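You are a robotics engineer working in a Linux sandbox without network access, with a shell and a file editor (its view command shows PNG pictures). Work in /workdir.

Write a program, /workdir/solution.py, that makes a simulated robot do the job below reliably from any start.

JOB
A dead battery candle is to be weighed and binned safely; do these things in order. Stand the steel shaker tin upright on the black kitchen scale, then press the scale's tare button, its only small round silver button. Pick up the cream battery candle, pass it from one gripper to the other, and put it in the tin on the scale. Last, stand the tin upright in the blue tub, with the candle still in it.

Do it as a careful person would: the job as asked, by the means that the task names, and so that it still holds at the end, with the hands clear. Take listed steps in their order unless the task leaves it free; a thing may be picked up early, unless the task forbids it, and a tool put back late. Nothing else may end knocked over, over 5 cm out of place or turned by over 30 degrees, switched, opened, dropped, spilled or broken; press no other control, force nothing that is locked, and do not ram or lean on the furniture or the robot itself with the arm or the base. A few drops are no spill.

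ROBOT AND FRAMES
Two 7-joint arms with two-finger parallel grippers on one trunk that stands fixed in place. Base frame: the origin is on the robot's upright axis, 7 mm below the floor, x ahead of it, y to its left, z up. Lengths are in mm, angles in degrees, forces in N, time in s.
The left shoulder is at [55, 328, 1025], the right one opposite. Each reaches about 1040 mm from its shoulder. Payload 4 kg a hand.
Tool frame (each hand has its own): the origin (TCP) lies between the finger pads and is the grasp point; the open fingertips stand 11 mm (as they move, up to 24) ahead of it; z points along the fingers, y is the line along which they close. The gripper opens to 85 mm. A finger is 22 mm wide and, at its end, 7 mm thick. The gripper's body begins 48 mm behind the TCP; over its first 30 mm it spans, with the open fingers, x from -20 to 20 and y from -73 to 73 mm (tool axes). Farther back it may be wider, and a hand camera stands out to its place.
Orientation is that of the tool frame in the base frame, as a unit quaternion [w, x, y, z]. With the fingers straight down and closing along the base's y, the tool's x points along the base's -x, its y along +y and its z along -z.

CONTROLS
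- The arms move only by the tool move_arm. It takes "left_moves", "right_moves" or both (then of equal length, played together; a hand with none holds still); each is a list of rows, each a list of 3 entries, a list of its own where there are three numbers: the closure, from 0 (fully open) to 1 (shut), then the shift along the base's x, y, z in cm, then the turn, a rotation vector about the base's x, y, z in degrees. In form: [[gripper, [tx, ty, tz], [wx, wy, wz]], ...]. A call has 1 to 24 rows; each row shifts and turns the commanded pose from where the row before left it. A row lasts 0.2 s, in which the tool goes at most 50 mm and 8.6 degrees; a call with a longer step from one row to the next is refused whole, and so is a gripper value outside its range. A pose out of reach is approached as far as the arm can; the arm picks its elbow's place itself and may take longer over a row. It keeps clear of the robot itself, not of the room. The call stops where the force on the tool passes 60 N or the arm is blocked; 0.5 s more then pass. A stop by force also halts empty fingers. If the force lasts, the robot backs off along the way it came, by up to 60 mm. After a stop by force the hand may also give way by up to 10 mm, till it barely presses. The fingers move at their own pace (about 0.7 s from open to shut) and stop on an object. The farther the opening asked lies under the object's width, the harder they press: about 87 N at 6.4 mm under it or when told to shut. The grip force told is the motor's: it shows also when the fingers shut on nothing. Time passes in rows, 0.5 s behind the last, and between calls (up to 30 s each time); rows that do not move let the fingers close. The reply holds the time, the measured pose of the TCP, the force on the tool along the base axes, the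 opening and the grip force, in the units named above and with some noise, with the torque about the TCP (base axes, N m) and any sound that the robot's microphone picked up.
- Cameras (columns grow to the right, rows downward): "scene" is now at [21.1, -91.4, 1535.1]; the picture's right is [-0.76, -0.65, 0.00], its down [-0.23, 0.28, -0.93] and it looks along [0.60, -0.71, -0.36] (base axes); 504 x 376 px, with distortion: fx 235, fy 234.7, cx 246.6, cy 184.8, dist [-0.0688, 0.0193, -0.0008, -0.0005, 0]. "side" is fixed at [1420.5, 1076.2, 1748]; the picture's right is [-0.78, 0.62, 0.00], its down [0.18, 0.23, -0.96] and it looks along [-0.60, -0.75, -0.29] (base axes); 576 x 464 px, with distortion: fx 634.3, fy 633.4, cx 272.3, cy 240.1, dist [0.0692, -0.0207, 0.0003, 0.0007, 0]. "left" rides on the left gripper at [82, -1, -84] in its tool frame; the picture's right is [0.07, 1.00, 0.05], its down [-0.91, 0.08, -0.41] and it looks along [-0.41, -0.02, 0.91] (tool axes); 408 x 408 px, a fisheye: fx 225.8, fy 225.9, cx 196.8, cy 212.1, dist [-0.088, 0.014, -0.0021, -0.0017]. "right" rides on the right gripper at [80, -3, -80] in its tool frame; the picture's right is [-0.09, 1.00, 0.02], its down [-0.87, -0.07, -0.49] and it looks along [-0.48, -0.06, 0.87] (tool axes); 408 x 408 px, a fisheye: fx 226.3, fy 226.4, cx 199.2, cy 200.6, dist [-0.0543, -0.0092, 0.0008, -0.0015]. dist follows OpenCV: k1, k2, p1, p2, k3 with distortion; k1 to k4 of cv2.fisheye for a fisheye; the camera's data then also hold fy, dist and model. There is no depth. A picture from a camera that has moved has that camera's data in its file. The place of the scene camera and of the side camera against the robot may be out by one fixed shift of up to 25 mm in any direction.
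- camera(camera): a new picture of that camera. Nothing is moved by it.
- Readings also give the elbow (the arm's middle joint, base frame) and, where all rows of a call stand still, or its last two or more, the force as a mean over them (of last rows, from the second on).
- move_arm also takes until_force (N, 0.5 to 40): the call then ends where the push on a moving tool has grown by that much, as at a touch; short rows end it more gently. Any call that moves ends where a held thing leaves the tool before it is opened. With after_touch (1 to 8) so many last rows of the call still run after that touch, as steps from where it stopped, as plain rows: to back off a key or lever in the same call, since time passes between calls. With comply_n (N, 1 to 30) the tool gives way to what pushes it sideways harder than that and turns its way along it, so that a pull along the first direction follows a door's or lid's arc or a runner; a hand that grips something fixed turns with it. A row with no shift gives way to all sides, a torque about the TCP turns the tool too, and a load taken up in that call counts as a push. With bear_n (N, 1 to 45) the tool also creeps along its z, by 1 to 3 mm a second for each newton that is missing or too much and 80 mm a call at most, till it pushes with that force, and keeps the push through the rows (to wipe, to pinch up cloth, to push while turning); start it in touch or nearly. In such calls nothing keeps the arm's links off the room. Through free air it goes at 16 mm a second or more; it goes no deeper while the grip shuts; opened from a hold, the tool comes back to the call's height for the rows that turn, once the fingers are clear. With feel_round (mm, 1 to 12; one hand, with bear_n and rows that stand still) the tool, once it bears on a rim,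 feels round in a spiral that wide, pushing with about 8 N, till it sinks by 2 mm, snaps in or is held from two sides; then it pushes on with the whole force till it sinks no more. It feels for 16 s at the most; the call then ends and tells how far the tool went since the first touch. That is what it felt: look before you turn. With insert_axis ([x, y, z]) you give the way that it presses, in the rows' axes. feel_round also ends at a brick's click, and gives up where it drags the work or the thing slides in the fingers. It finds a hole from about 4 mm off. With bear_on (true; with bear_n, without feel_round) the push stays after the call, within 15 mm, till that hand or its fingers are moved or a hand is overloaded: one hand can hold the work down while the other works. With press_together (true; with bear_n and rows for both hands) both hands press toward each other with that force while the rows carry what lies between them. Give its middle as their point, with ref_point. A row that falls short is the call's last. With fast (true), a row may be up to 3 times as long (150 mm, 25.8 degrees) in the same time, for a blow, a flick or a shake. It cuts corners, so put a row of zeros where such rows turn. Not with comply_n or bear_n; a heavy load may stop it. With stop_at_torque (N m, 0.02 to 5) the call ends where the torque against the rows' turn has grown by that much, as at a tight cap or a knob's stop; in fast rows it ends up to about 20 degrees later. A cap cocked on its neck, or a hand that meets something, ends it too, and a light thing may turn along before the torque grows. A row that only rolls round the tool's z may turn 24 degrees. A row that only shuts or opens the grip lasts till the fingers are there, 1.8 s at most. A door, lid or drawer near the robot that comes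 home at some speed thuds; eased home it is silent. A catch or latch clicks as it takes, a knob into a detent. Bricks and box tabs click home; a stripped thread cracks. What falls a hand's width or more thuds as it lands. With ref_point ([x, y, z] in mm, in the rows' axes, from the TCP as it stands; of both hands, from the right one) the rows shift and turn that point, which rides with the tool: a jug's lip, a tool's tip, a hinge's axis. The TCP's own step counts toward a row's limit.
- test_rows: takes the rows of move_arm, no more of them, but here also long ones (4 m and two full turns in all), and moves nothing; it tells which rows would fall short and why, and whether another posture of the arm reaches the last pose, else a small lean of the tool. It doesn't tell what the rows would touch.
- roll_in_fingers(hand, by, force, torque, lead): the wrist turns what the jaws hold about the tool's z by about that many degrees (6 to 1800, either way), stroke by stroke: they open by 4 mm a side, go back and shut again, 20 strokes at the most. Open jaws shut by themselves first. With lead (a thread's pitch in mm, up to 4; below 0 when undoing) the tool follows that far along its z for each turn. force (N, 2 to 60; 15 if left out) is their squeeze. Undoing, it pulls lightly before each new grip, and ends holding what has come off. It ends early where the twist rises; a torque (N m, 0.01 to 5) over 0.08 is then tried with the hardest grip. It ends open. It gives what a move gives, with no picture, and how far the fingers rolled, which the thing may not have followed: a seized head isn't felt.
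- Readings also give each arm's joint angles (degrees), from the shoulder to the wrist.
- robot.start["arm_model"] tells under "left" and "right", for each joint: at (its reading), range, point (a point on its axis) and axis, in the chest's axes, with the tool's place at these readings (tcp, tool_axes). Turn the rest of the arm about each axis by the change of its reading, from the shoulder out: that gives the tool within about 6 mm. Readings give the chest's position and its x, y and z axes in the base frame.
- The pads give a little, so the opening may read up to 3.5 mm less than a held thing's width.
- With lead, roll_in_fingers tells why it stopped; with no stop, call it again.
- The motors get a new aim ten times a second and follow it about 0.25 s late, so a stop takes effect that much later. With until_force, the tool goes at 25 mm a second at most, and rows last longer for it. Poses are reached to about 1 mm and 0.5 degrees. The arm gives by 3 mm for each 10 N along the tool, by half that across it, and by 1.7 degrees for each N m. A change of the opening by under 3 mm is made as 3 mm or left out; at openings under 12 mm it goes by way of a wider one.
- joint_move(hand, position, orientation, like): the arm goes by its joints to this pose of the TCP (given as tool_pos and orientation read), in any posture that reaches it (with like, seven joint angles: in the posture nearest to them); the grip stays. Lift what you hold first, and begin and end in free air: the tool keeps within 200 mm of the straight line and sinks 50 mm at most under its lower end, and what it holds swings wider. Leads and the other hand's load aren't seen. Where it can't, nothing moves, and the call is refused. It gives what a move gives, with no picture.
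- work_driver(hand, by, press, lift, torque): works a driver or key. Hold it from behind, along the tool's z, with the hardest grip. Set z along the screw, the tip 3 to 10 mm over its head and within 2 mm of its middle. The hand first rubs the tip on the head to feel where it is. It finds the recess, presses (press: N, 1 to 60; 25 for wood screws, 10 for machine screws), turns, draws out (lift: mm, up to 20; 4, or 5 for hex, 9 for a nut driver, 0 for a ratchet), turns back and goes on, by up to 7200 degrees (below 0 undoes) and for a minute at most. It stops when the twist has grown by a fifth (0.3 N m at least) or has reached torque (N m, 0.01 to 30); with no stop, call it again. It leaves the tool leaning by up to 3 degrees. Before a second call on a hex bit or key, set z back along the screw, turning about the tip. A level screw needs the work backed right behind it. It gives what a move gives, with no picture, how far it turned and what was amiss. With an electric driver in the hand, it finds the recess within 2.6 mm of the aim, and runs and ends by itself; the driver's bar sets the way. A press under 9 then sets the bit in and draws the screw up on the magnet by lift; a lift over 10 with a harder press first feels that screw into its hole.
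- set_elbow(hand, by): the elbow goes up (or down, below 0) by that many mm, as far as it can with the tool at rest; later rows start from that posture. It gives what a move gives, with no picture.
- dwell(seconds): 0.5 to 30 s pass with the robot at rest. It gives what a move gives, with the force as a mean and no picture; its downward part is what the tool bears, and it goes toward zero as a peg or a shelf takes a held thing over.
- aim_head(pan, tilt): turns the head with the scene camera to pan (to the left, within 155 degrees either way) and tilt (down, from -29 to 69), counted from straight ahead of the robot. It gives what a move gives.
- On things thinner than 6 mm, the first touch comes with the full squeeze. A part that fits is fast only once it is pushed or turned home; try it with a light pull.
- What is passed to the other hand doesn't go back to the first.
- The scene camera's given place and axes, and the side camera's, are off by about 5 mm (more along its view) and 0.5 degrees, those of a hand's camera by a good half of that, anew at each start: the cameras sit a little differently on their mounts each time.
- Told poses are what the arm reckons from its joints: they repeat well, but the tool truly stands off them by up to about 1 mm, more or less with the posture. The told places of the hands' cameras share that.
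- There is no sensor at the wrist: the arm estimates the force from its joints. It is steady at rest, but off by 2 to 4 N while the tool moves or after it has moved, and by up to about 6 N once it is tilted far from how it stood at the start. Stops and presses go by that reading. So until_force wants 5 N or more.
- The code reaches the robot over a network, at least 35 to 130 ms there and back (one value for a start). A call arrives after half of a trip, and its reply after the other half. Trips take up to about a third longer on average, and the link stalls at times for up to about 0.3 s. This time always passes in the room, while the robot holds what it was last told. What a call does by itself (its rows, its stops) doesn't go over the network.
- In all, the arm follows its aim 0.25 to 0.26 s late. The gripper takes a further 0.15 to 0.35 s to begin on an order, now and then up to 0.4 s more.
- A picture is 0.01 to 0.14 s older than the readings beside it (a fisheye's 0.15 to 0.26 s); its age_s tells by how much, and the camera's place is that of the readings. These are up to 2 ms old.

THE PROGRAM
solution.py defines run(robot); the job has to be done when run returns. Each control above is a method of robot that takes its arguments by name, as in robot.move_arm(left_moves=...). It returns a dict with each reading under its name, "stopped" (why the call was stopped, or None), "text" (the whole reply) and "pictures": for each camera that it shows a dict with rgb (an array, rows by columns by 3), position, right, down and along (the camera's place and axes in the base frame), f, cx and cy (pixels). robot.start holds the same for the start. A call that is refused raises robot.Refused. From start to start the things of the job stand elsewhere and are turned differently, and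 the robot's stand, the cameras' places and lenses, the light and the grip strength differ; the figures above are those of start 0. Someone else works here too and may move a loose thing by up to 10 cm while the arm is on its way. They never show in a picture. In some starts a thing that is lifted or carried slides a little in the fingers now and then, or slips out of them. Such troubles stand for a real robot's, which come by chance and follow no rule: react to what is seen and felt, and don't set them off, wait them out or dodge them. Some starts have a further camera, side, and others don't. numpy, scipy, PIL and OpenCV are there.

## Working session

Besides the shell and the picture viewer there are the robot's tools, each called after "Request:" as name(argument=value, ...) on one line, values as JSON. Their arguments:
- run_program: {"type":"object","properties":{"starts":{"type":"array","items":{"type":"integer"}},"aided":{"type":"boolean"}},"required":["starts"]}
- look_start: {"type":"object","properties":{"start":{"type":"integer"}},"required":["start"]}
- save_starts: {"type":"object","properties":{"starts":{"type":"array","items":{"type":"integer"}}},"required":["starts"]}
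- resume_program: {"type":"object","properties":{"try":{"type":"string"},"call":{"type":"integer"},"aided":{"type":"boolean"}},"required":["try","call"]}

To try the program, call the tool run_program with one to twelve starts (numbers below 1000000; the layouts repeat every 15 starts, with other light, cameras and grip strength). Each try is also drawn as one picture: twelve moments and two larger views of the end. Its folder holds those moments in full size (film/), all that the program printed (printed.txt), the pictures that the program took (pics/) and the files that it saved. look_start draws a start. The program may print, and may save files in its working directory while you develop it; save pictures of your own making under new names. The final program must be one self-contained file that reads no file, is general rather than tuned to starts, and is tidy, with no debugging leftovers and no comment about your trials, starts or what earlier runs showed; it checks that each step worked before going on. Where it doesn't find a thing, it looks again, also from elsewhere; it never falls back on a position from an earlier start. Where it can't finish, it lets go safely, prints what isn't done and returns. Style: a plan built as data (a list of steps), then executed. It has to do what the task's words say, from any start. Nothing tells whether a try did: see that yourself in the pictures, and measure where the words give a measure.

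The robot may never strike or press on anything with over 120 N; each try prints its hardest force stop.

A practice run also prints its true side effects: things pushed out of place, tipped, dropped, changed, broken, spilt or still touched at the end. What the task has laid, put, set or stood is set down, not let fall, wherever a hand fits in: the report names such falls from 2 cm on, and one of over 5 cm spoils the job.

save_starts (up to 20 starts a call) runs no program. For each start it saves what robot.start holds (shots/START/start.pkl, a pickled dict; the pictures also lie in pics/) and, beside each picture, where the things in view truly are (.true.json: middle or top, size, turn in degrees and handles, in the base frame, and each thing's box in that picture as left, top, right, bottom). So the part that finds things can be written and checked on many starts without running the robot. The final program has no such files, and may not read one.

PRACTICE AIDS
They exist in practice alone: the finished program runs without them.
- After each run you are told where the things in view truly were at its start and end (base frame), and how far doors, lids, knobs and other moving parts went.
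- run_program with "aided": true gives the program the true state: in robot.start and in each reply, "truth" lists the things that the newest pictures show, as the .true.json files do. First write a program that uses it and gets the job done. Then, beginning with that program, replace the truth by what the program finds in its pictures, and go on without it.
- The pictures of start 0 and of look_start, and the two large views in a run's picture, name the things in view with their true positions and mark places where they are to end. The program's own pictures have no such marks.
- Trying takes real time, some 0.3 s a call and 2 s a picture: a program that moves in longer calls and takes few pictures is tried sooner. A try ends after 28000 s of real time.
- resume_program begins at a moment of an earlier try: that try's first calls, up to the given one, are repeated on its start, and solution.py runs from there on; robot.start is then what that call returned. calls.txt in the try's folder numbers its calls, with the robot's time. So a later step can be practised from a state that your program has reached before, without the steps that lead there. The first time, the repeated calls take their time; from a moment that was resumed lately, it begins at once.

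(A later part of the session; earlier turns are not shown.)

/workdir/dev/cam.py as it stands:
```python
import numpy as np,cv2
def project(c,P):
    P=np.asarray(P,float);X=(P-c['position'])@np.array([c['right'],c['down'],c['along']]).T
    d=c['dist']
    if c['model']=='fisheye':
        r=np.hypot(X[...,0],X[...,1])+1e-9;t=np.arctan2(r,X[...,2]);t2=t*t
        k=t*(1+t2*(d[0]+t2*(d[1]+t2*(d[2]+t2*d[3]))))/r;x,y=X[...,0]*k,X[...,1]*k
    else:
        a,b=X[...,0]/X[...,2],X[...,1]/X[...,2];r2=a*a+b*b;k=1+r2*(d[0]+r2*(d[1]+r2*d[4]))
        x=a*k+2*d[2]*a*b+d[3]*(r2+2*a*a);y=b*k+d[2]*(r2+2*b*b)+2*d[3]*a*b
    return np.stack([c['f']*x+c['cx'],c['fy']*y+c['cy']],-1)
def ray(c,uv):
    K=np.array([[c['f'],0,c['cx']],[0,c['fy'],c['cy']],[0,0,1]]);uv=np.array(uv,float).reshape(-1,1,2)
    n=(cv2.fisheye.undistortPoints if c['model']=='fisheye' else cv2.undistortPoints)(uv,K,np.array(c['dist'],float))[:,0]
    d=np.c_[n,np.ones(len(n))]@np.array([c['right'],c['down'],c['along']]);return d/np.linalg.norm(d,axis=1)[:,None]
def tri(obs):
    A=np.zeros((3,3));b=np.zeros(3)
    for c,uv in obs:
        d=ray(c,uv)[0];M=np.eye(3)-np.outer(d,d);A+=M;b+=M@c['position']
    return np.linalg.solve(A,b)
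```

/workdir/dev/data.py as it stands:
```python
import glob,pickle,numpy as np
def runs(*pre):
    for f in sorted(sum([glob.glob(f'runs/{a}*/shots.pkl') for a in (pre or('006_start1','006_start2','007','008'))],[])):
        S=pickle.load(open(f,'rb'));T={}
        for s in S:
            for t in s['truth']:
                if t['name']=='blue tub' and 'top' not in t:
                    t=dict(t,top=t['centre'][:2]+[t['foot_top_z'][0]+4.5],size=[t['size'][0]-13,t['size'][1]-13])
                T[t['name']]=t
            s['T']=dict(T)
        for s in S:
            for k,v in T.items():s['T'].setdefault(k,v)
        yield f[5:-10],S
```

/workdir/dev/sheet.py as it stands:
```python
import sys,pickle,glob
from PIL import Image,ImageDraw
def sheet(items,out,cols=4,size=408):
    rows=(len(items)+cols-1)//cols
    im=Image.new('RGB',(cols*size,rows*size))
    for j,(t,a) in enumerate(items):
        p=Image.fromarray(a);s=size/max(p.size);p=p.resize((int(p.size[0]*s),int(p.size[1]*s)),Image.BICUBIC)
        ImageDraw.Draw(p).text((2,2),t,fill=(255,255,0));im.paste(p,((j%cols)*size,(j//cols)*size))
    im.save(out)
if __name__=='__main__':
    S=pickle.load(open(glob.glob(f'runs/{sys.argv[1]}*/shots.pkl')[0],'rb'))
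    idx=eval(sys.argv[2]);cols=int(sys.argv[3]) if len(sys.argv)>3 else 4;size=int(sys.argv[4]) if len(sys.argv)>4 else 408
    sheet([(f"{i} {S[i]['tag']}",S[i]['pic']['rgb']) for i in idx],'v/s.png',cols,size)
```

View /workdir/v/s.png

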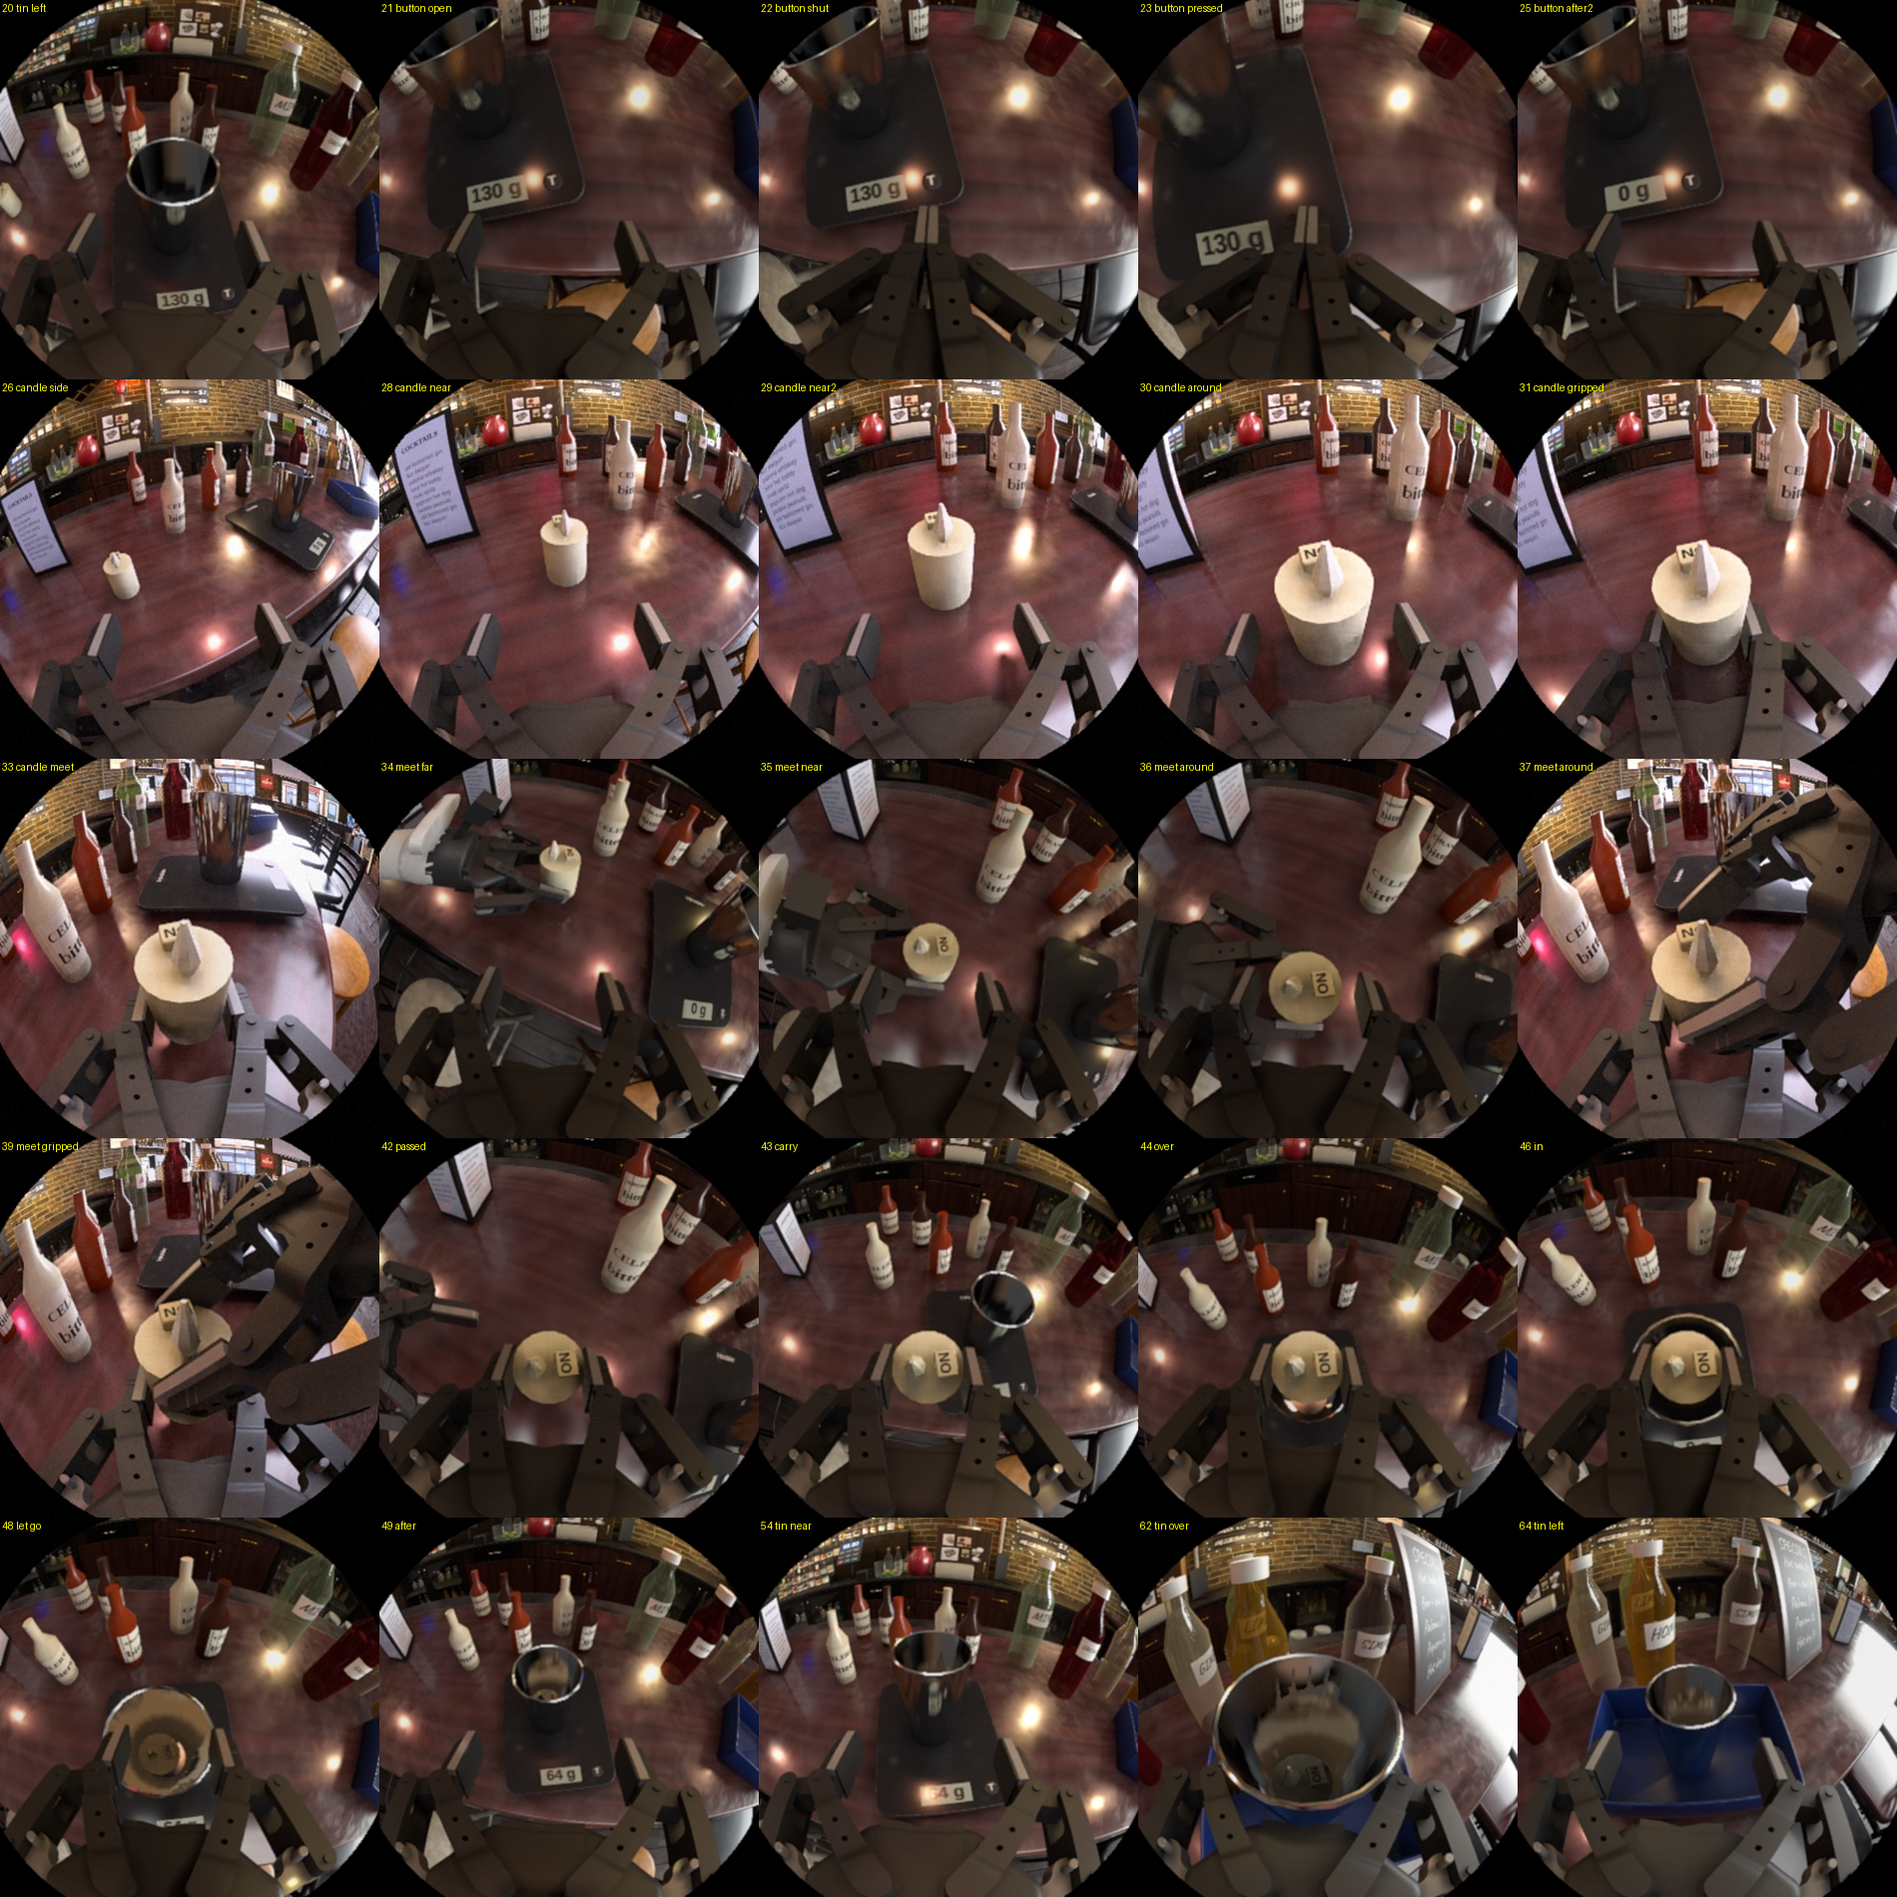

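```bash
cd /workdir; cat > dev/cal1.py <<'E'
import sys,pickle;sys.path.insert(0,'dev')
import numpy as np,cv2
from cam import *
from sheet import sheet
np.set_printoptions(precision=2,suppress=True,linewidth=150)
G=pickle.load(open('/tmp/G.pkl','rb'))
print(len(G),G[0][2].keys(),len(G[0][3]))
items=[]
for n,h,c,ims in G:
    if n=='008_start12':
        g=np.median(ims,0).astype(np.uint8)
        items.append((n+h,(255*(g[200:]/255.)**.55).astype(np.uint8)))
        L=np.log(g.astype(np.float32).mean(2)+8)
        d=cv2.GaussianBlur(L,(0,0),4)-cv2.GaussianBlur(L,(0,0),1.5)
        m=(d==cv2.dilate(d,np.ones((11,11))))&(d>.15);m[:300]=0
        for v,u in zip(*np.nonzero(m)):
            r=ray(c,(u,v))[0];p=c['position']+r*(19.5-c['position'][0])/r[0]
            if 15<abs(p[1])<50:print(h,u,v,round(d[v,u],2),p)
im=np.vstack([cv2.resize(a,None,fx=3,fy=3,interpolation=cv2.INTER_CUBIC) for t,a in items]);cv2.imwrite('v/s.png',im[...,::-1])
E
python dev/cal1.py
```

```text
36 dict_keys(['position', 'right', 'down', 'along', 'f', 'cx', 'cy', 'fy', 'dist', 'model', 'age_s', 'rgb']) 4
left 102 305 0.24 [ 19.5  -37.89 -34.93]
left 249 309 0.17 [ 19.5   17.34 -38.01]
left 293 309 0.36 [ 19.5   33.02 -42.02]
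left 331 310 0.35 [ 19.5   47.5  -47.79]
left 115 316 0.22 [ 19.5  -30.91 -39.82]
left 327 321 0.48 [ 19.5   43.83 -52.05]
left 289 323 0.16 [ 19.5   29.73 -47.81]
left 80 326 0.24 [ 19.5  -44.61 -47.53]
left 325 329 0.18 [ 19.5   41.74 -55.16]
left 284 332 0.24 [ 19.5   27.02 -51.09]
left 66 335 0.29 [ 19.5  -49.65 -53.65]
left 85 336 0.24 [ 19.5  -40.99 -51.74]
left 336 338 0.54 [ 19.5   44.39 -60.78]
left 301 339 1.06 [ 19.5   31.91 -55.9 ]
left 321 339 0.2 [ 19.5   38.79 -58.68]
left 338 345 0.49 [ 19.5   44.04 -64.  ]
left 111 350 0.57 [ 19.5  -29.34 -55.59]
left 271 352 0.16 [ 19.5   21.07 -57.88]
left 81 353 0.18 [ 19.5  -40.62 -59.89]
left 80 360 0.19 [ 19.5  -40.28 -63.08]
left 290 360 1.09 [ 19.5   26.25 -62.87]
left 142 361 0.23 [ 19.5  -18.13 -58.34]
left 342 363 0.64 [ 19.5   42.94 -71.97]
left 101 366 0.33 [ 19.5  -31.77 -63.21]
left 125 370 0.68 [ 19.5  -23.28 -62.87]
left 64 373 0.21 [ 19.5  -45.51 -71.24]
left 338 376 0.27 [ 19.5   39.98 -76.29]
left 103 377 0.25 [ 19.5  -30.33 -67.55]
left 349 379 0.49 [ 19.5   43.41 -79.8 ]
left 78 380 0.34 [ 19.5  -39.24 -71.96]
left 65 387 0.52 [ 19.5  -43.79 -77.2 ]
left 328 395 0.54 [ 19.5   34.86 -81.84]
left 97 407 0.72 [ 19.5  -30.82 -80.63]
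left 129 407 0.15 [ 19.5  -20.74 -77.27]
left 307 407 0.94 [ 19.5   27.66 -83.02]
right 93 306 0.22 [ 19.5  -24.96 -44.04]
right 268 306 0.56 [ 19.5   31.93 -40.41]
right 39 308 0.31 [ 19.5  -45.63 -50.94]
right 231 312 0.19 [ 19.5   19.1  -42.07]
right 305 313 0.27 [ 19.5   44.86 -45.41]
right 100 320 0.21 [ 19.5  -21.04 -49.03]
right 60 321 0.27 [ 19.5  -34.84 -53.31]
right 239 321 0.22 [ 19.5   21.19 -45.78]
right 301 321 0.25 [ 19.5   42.18 -48.5 ]
right 81 324 0.64 [ 19.5  -26.95 -52.17]
right 223 324 0.18 [ 19.5   16.16 -46.7 ]
right 318 327 0.31 [ 19.5   47.88 -52.38]
right 249 332 0.36 [ 19.5   23.69 -50.21]
right 225 333 0.18 [ 19.5   16.47 -50.07]
right 234 333 0.18 [ 19.5   19.12 -50.21]
right 109 334 0.35 [ 19.5  -17.   -53.53]
right 272 335 0.87 [ 19.5   30.69 -52.22]
right 295 337 0.37 [ 19.5   38.15 -54.37]
right 67 338 0.24 [ 19.5  -30.12 -58.79]
right 70 345 0.26 [ 19.5  -28.35 -60.93]
right 92 345 0.71 [ 19.5  -21.33 -58.72]
right 309 345 0.49 [ 19.5   42.17 -58.54]
right 27 349 0.35 [ 19.5  -43.51 -68.76]
right 291 352 0.4 [ 19.5   35.39 -59.59]
right 74 353 0.24 [ 19.5  -26.28 -63.25]
right 259 355 0.96 [ 19.5   25.41 -58.78]
right 57 356 0.2 [ 19.5  -31.57 -66.38]
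right 45 357 0.57 [ 19.5  -35.64 -68.49]
right 79 362 0.19 [ 19.5  -23.96 -65.76]
right 19 363 0.5 [ 19.5  -44.87 -75.49]
right 298 364 0.31 [ 19.5   36.63 -64.4 ]
right 56 371 0.19 [ 19.5  -30.48 -71.65]
right 314 371 0.63 [ 19.5   41.24 -68.45]
right 47 373 0.19 [ 19.5  -33.31 -73.71]
right 326 379 0.24 [ 19.5   44.59 -72.78]
right 341 379 0.56 [ 19.5   50.   -75.05]
right 35 382 0.5 [ 19.5  -36.69 -78.96]
right 307 390 0.38 [ 19.5   37.48 -74.26]
right 65 407 0.67 [ 19.5  -25.29 -82.53]
right 333 407 0.9 [ 19.5   44.66 -83.94]
```

View /workdir/v/s.png

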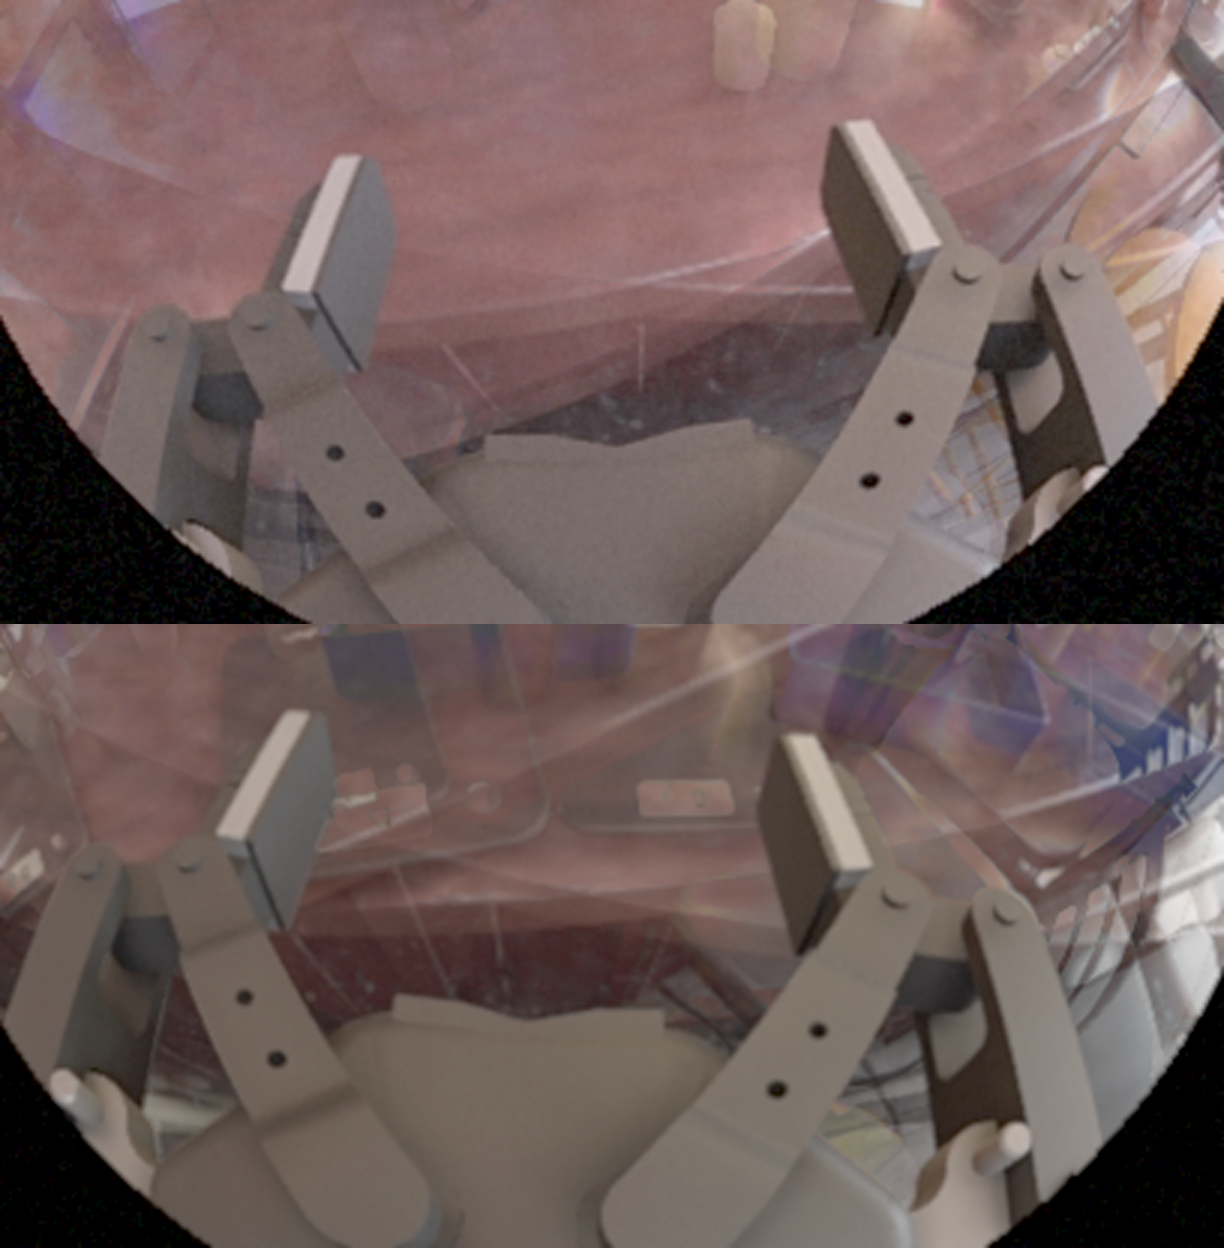

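```bash
cd /workdir; cat > dev/cal2.py <<'E'
import sys,pickle;sys.path.insert(0,'dev')
import numpy as np,cv2
from cam import *
from scipy.optimize import least_squares
from scipy.spatial.transform import Rotation as Rot
from scipy.ndimage import map_coordinates as mc
np.set_printoptions(precision=2,suppress=True,linewidth=150)
G=pickle.load(open('/tmp/G.pkl','rb'))
def samp(L,uv): return mc(L,[uv[...,1],uv[...,0]],order=1,mode='nearest')
holes=np.array([[14,s*32.3,-52],[14,s*26,-59.3]] if 0 else [[14,s*y,z] for s in(-1,1) for y,z in((32.3,-51.5),(26,-59))])
obs=[]
for n,h,c,ims in G:
    g=np.median(ims,0);L=np.log(g.astype(np.float32).mean(2)+8)
    b=cv2.GaussianBlur(L,(0,0),1.2)
    ring=np.zeros((13,13),np.uint8);cv2.circle(ring,(6,6),6,1,1)
    d=cv2.erode(b,ring)-b
    T=np.stack(np.meshgrid(*[np.arange(-12,12,.5)]*3),-1).reshape(-1,3)
    s=np.clip(samp(cv2.dilate(d,np.ones((3,3))),project(c,holes[None]-T[:,None])),0,.3).sum(1);t=T[s.argmax()]
    uv=project(c,holes-t);H=[]
    for u in uv:
        i,j=int(round(u[1])),int(round(u[0]));w=d[i-3:i+4,j-3:j+4];k=np.unravel_index(w.argmax(),w.shape);i+=k[0]-3;j+=k[1]-3
        w=np.maximum(np.median(b[i-5:i+6,j-5:j+6])-b[i-4:i+5,j-4:j+5]-.05,0);yy,xx=np.mgrid[-4:5,-4:5]
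        H.append([j+(w*xx).sum()/w.sum(),i+(w*yy).sum()/w.sum()])
    # strip edges
    E=[];I=g.mean(2)
    for sg in(-1,1):
        def edge(P,dv,sign):
            a=np.arange(-2.5,2.51,.1);Q=np.array(P)+a[:,None]*np.array(dv)-t;u=project(c,Q);v=samp(I,u)
            gr=np.convolve(v,np.r_[np.ones(6),0,-np.ones(6)],'valid');gr=gr*sign if sign else abs(gr);return u[gr.argmax()+6]
        for z in(-20,-8,5):
            E.append(('in',sg,edge([11,sg*43.7,z],[0,sg,0],1)));E.append(('out',sg,edge([11,sg*49,z],[0,sg,0],-1)))
        E.append(('back',sg,edge([11,sg*46,-26.5],[0,0,1],1)));E.append(('tip',sg,edge([11,sg*46.5,10.5],[0,0,1.3],-1)))
    obs.append((n,h,c,np.array(H),E,t,s.max()))
def cam2(c,x):
    R=Rot.from_rotvec(x[3:],degrees=True).as_matrix();return dict(c,position=c['position']+x[:3],**{k:R@c[k] for k in('right','down','along')})
def res1(m,o,x):
    n,h,c,H,E,t,_=o;c=cam2(c,x)
    hs=np.array([[m[0],s*y,z] for s in(-1,1) for y,z in(m[1:3],m[3:5])])
    r=list((project(c,hs)-H).ravel()/.3)
    d=ray(c,[e[2] for e in E]);P=c['position']+d*((11-c['position'][0])/d[:,0])[:,None]
    for (k,sg,_),p in zip(E,P):
        r.append({'in':(p[1]*sg-m[5])/.15,'out':(p[1]*sg-m[6])/.15,'back':(p[2]-m[7])/.2,'tip':(p[2]-m[8])/.4}[k])
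    return np.r_[r,x[:3]/3,x[3:]/.3]
m=np.array([14,32.3,-51.5,26,-59,43.7,49,-26.5,11])
from scipy.sparse import lil_matrix
def res(v): return np.concatenate([res1(v[:9],o,v[9+6*i:15+6*i]) for i,o in enumerate(obs)])
v=np.r_[m,np.concatenate([np.r_[o[5],0,0,0] for o in obs])];k=30
sp=lil_matrix((k*len(obs),len(v)));sp[:,:9]=1
for i in range(len(obs)):sp[k*i:k*i+k,9+6*i:15+6*i]=1
r=least_squares(res,v,jac_sparsity=sp,loss='soft_l1',f_scale=2,max_nfev=100)
print(r.x[:9]);X=r.x[9:].reshape(-1,6);F=r.fun.reshape(-1,k)
for o,x,f in zip(obs,X,F):print(o[0],o[1][0],x,round(o[6],2),round(np.sqrt((f[:8]**2).mean()),1),round(np.median(abs(f[8:24])),1),round(abs(f[8:24]).max(),1))
print(X.mean(0),X.std(0))
pickle.dump({(o[0],o[1]):x for o,x in zip(obs,X)},open('/tmp/cal.pkl','wb'))
E
time python dev/cal2.py
```

```text
Traceback (most recent call last):
  File "/workdir/dev/cal2.py", line 23, in <module>
    H.append([j+(w*xx).sum()/w.sum(),i+(w*yy).sum()/w.sum()])
                 ~^~~
ValueError: operands could not be broadcast together with shapes (8,9) (9,9) 

real	0m1.337s
user	0m1.242s
sys	0m0.234s
```

```bash
cd /workdir; sed -i 's/g=np.median(ims,0);L=/g=np.pad(np.median(ims,0),((0,20),(0,0),(0,0)),mode="edge");L=/' dev/cal2.py; time python dev/cal2.py
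```

```text
[ 16.53  28.88 -57.88  23.4  -64.32  41.35  46.26 -32.15   2.92]
006_start1 l [-6.48  0.43  4.86  0.16 -0.25 -0.14] 1.2 0.6 0.2 6.8
006_start1 r [-2.37  0.37  0.12 -0.1  -0.19 -0.25] 1.2 0.1 0.3 1.4
006_start2 l [-7.57  2.41  2.87  0.1  -0.32 -0.36] 1.2 0.4 0.4 2.0
006_start2 r [-5.18 -0.79 -3.02  0.15 -0.13  0.03] 1.2 0.3 0.6 7.0
007_start0 l [-4.95  1.47  0.51  0.08  0.09 -0.13] 1.2 0.4 0.3 7.6
007_start0 r [-1.62  1.48 -5.7   0.05 -0.08  0.09] 1.2 0.4 0.4 8.8
007_start10 l [-4.41 -0.45 -1.6  -0.06 -0.14 -0.3 ] 1.2 0.5 0.4 9.2
007_start10 r [-1.7  -0.89 -4.79 -0.14 -0.27 -0.22] 1.2 0.4 0.3 8.8
007_start3 l [-5.09 -4.16  2.06 -0.16 -0.12 -0.11] 1.2 0.4 0.9 7.7
007_start3 r [-3.52  0.44 -3.94 -0.24 -0.04 -0.07] 1.2 0.7 0.2 6.8
007_start4 l [-3.28 -0.18  0.52 -0.08 -0.11 -0.19] 1.2 0.5 0.4 7.0
007_start4 r [-3.85 -2.83  3.05 -0.1  -0.11 -0.45] 1.2 0.3 0.2 13.1
007_start5 l [-4.67 -1.64  2.65 -0.34 -0.2   0.13] 1.2 0.3 0.4 8.4
007_start5 r [-4.27  0.45  2.08 -0.06 -0.32 -0.04] 1.2 0.5 0.5 7.9
007_start7 l [-4.6  -0.84  1.73  0.15 -0.29 -0.13] 1.2 0.4 0.5 9.5
007_start7 r [-6.54  3.12  3.8  -0.27 -0.08  0.02] 1.2 0.7 0.4 8.9
007_start8 l [-5.2   0.88 -1.96 -0.03 -0.21 -0.21] 1.2 0.4 0.4 9.9
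007_start8 r [-5.06 -1.87 -0.6   0.08 -0.15 -0.32] 1.2 0.3 0.4 1.3
007_start9 l [-3.5   0.54  2.1   0.07 -0.18 -0.43] 1.2 0.2 0.4 5.4
007_start9 r [-5.69  0.25  0.87 -0.33  0.31 -0.25] 1.2 0.5 0.3 9.7
008_start11 l [-2.06 -1.93 -3.51 -0.15 -0.13  0.04] 1.2 0.6 0.2 7.7
008_start11 r [-5.3  -1.17 -0.48 -0.05 -0.2  -0.11] 1.2 0.2 0.4 1.0
008_start12 l [-6.27 -1.73  0.13  0.1  -0.46 -0.24] 1.2 0.3 0.4 5.3
008_start12 r [-2.73 -1.97 -5.41 -0.05 -0.31 -0.01] 1.2 0.5 0.5 7.6
008_start13 l [-3.   -0.6   1.49  0.1  -0.27 -0.36] 1.2 0.2 0.9 11.3
008_start13 r [-2.05 -0.47 -2.19 -0.25 -0.05 -0.13] 1.2 0.5 0.5 11.0
008_start14 l [-4.5   0.67  1.02 -0.04  0.02 -0.34] 1.2 0.5 0.1 8.1
008_start14 r [-4.56  0.32 -3.73 -0.17 -0.1  -0.17] 1.2 0.5 0.6 7.9
008_start16 l [-4.59  0.81  2.87 -0.16 -0.1  -0.44] 1.2 0.3 0.5 11.8
008_start16 r [-6.24  1.35  0.   -0.04 -0.21 -0.34] 1.2 0.4 0.3 9.1
008_start17 l [-3.4  -0.03  2.52  0.06  0.07 -0.31] 1.2 0.3 0.4 9.0
008_start17 r [-5.58 -0.11  2.1  -0.13  0.08 -0.24] 1.2 0.5 0.5 7.2
008_start21 l [ 0.49 -0.35 -1.12 -0.12 -0.01 -0.36] 1.2 0.3 0.2 9.4
008_start21 r [-5.55  0.5   0.46  0.1  -0.05 -0.04] 1.2 0.2 0.5 7.9
008_start24 l [-3.92  1.97 -1.47 -0.31 -0.13 -0.31] 1.2 0.3 0.3 11.6
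008_start24 r [-3.67  4.58 -1.1  -0.05 -0.2  -0.27] 1.2 0.5 0.3 9.1
[-4.24  0.   -0.08 -0.06 -0.13 -0.19] [1.64 1.64 2.66 0.14 0.14 0.15]
real	0m8.194s
user	0m7.935s
sys	0m0.400s
```

```bash
cd /workdir; python - <<'E'
s=open('dev/cal2.py').read()
s=s[:s.index('r=least_squares')]+'''
from scipy.optimize._numdiff import approx_derivative
r=least_squares(res,v,jac=lambda v:approx_derivative(res,v,sparsity=sp.tocsr()).toarray(),loss='soft_l1',f_scale=2,max_nfev=60)
print(r.x[:9]);X=r.x[9:].reshape(-1,6);F=r.fun.reshape(-1,k)
print(np.median(F,0));print(F.std(0))
print(X.mean(0),X.std(0),abs(X).max(0))
pickle.dump({(o[0],o[1]):x for o,x in zip(obs,X)},open('/tmp/cal.pkl','wb'))
'''
open('dev/cal2.py','w').write(s)
E
time python dev/cal2.py
```

```text
[ 16.52  28.84 -57.91  23.38 -64.34  41.31  46.21 -32.2    2.82]
[-0.14  0.19 -0.13  0.03 -0.08  0.13 -0.05  0.13  0.08 -0.28  0.21 -0.12  0.16  0.22  0.12 -0.2   0.07 -0.11 -0.02 -0.23 -0.25  0.45 -2.59  0.23
 -1.53  0.04  0.1  -0.18 -0.45 -0.71]
[0.28 0.47 0.28 0.36 0.26 0.64 0.33 0.56 0.5  0.3  0.49 0.42 0.6  0.48 3.88 0.53 0.46 0.54 0.7  0.45 0.7  0.57 7.93 0.69 0.55 0.55 0.89 0.46 0.47
 0.51]
[-4.31  0.   -0.08 -0.06 -0.13 -0.19] [1.64 1.64 2.66 0.14 0.14 0.15] [7.64 4.58 5.7  0.34 0.46 0.45]
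real	0m4.494s
user	0m5.917s
sys	0m0.359s
```

```bash
cd /workdir; sed -i "s#'back':(p\[2\]-m\[7\])/.2#'back':(p[2]-m[7])/20#; s#\[11,sg\*46.5,10.5\]#[11,sg*46.5,8.5]#; s#^holes=.*#holes=np.array([[17,s*y,z] for s in(-1,1) for y,z in((30.7,-56.3),(24.9,-63.2))])#" dev/cal2.py; python dev/cal2.py
```

```text
[ 17.07  30.25 -56.65  24.52 -63.4   43.5   48.69 -26.7    7.45]
[-0.15  0.26 -0.14  0.16 -0.16 -0.22 -0.1  -0.19  0.04 -0.28  0.13 -0.12  0.22  0.46 -0.   -0.21  0.14 -0.32  0.04 -0.1  -0.56  0.54  0.    0.22
 -0.36  0.05  0.08 -0.22 -0.43 -0.71]
[0.22 0.2  0.21 0.15 0.13 0.19 0.2  0.15 0.46 0.4  0.69 0.52 0.54 0.5  0.   0.47 0.52 0.5  0.82 0.52 0.87 0.71 0.01 0.48 0.55 0.57 0.91 0.5  0.53
 0.61]
[-0.88  0.02 -0.09 -0.09 -0.12 -0.16] [1.66 1.7  2.74 0.15 0.16 0.18] [4.14 4.47 5.82 0.41 0.45 0.45]
```

```bash
cd /workdir; cat > dev/m1.py <<'E'
import sys;sys.path.insert(0,'dev')
from data import *;from sheet import sheet
it=[]
for n,S in runs():
    s=[s for s in S if s['tag']==sys.argv[1] and s['cam']==sys.argv[2]]
    if len(s)>int(sys.argv[3]):it.append((n,s[int(sys.argv[3])]['pic']['rgb']))
sheet(it,'v/s.png',6,330)
E
python dev/m1.py ready right 0
```

```text
(no output)
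```

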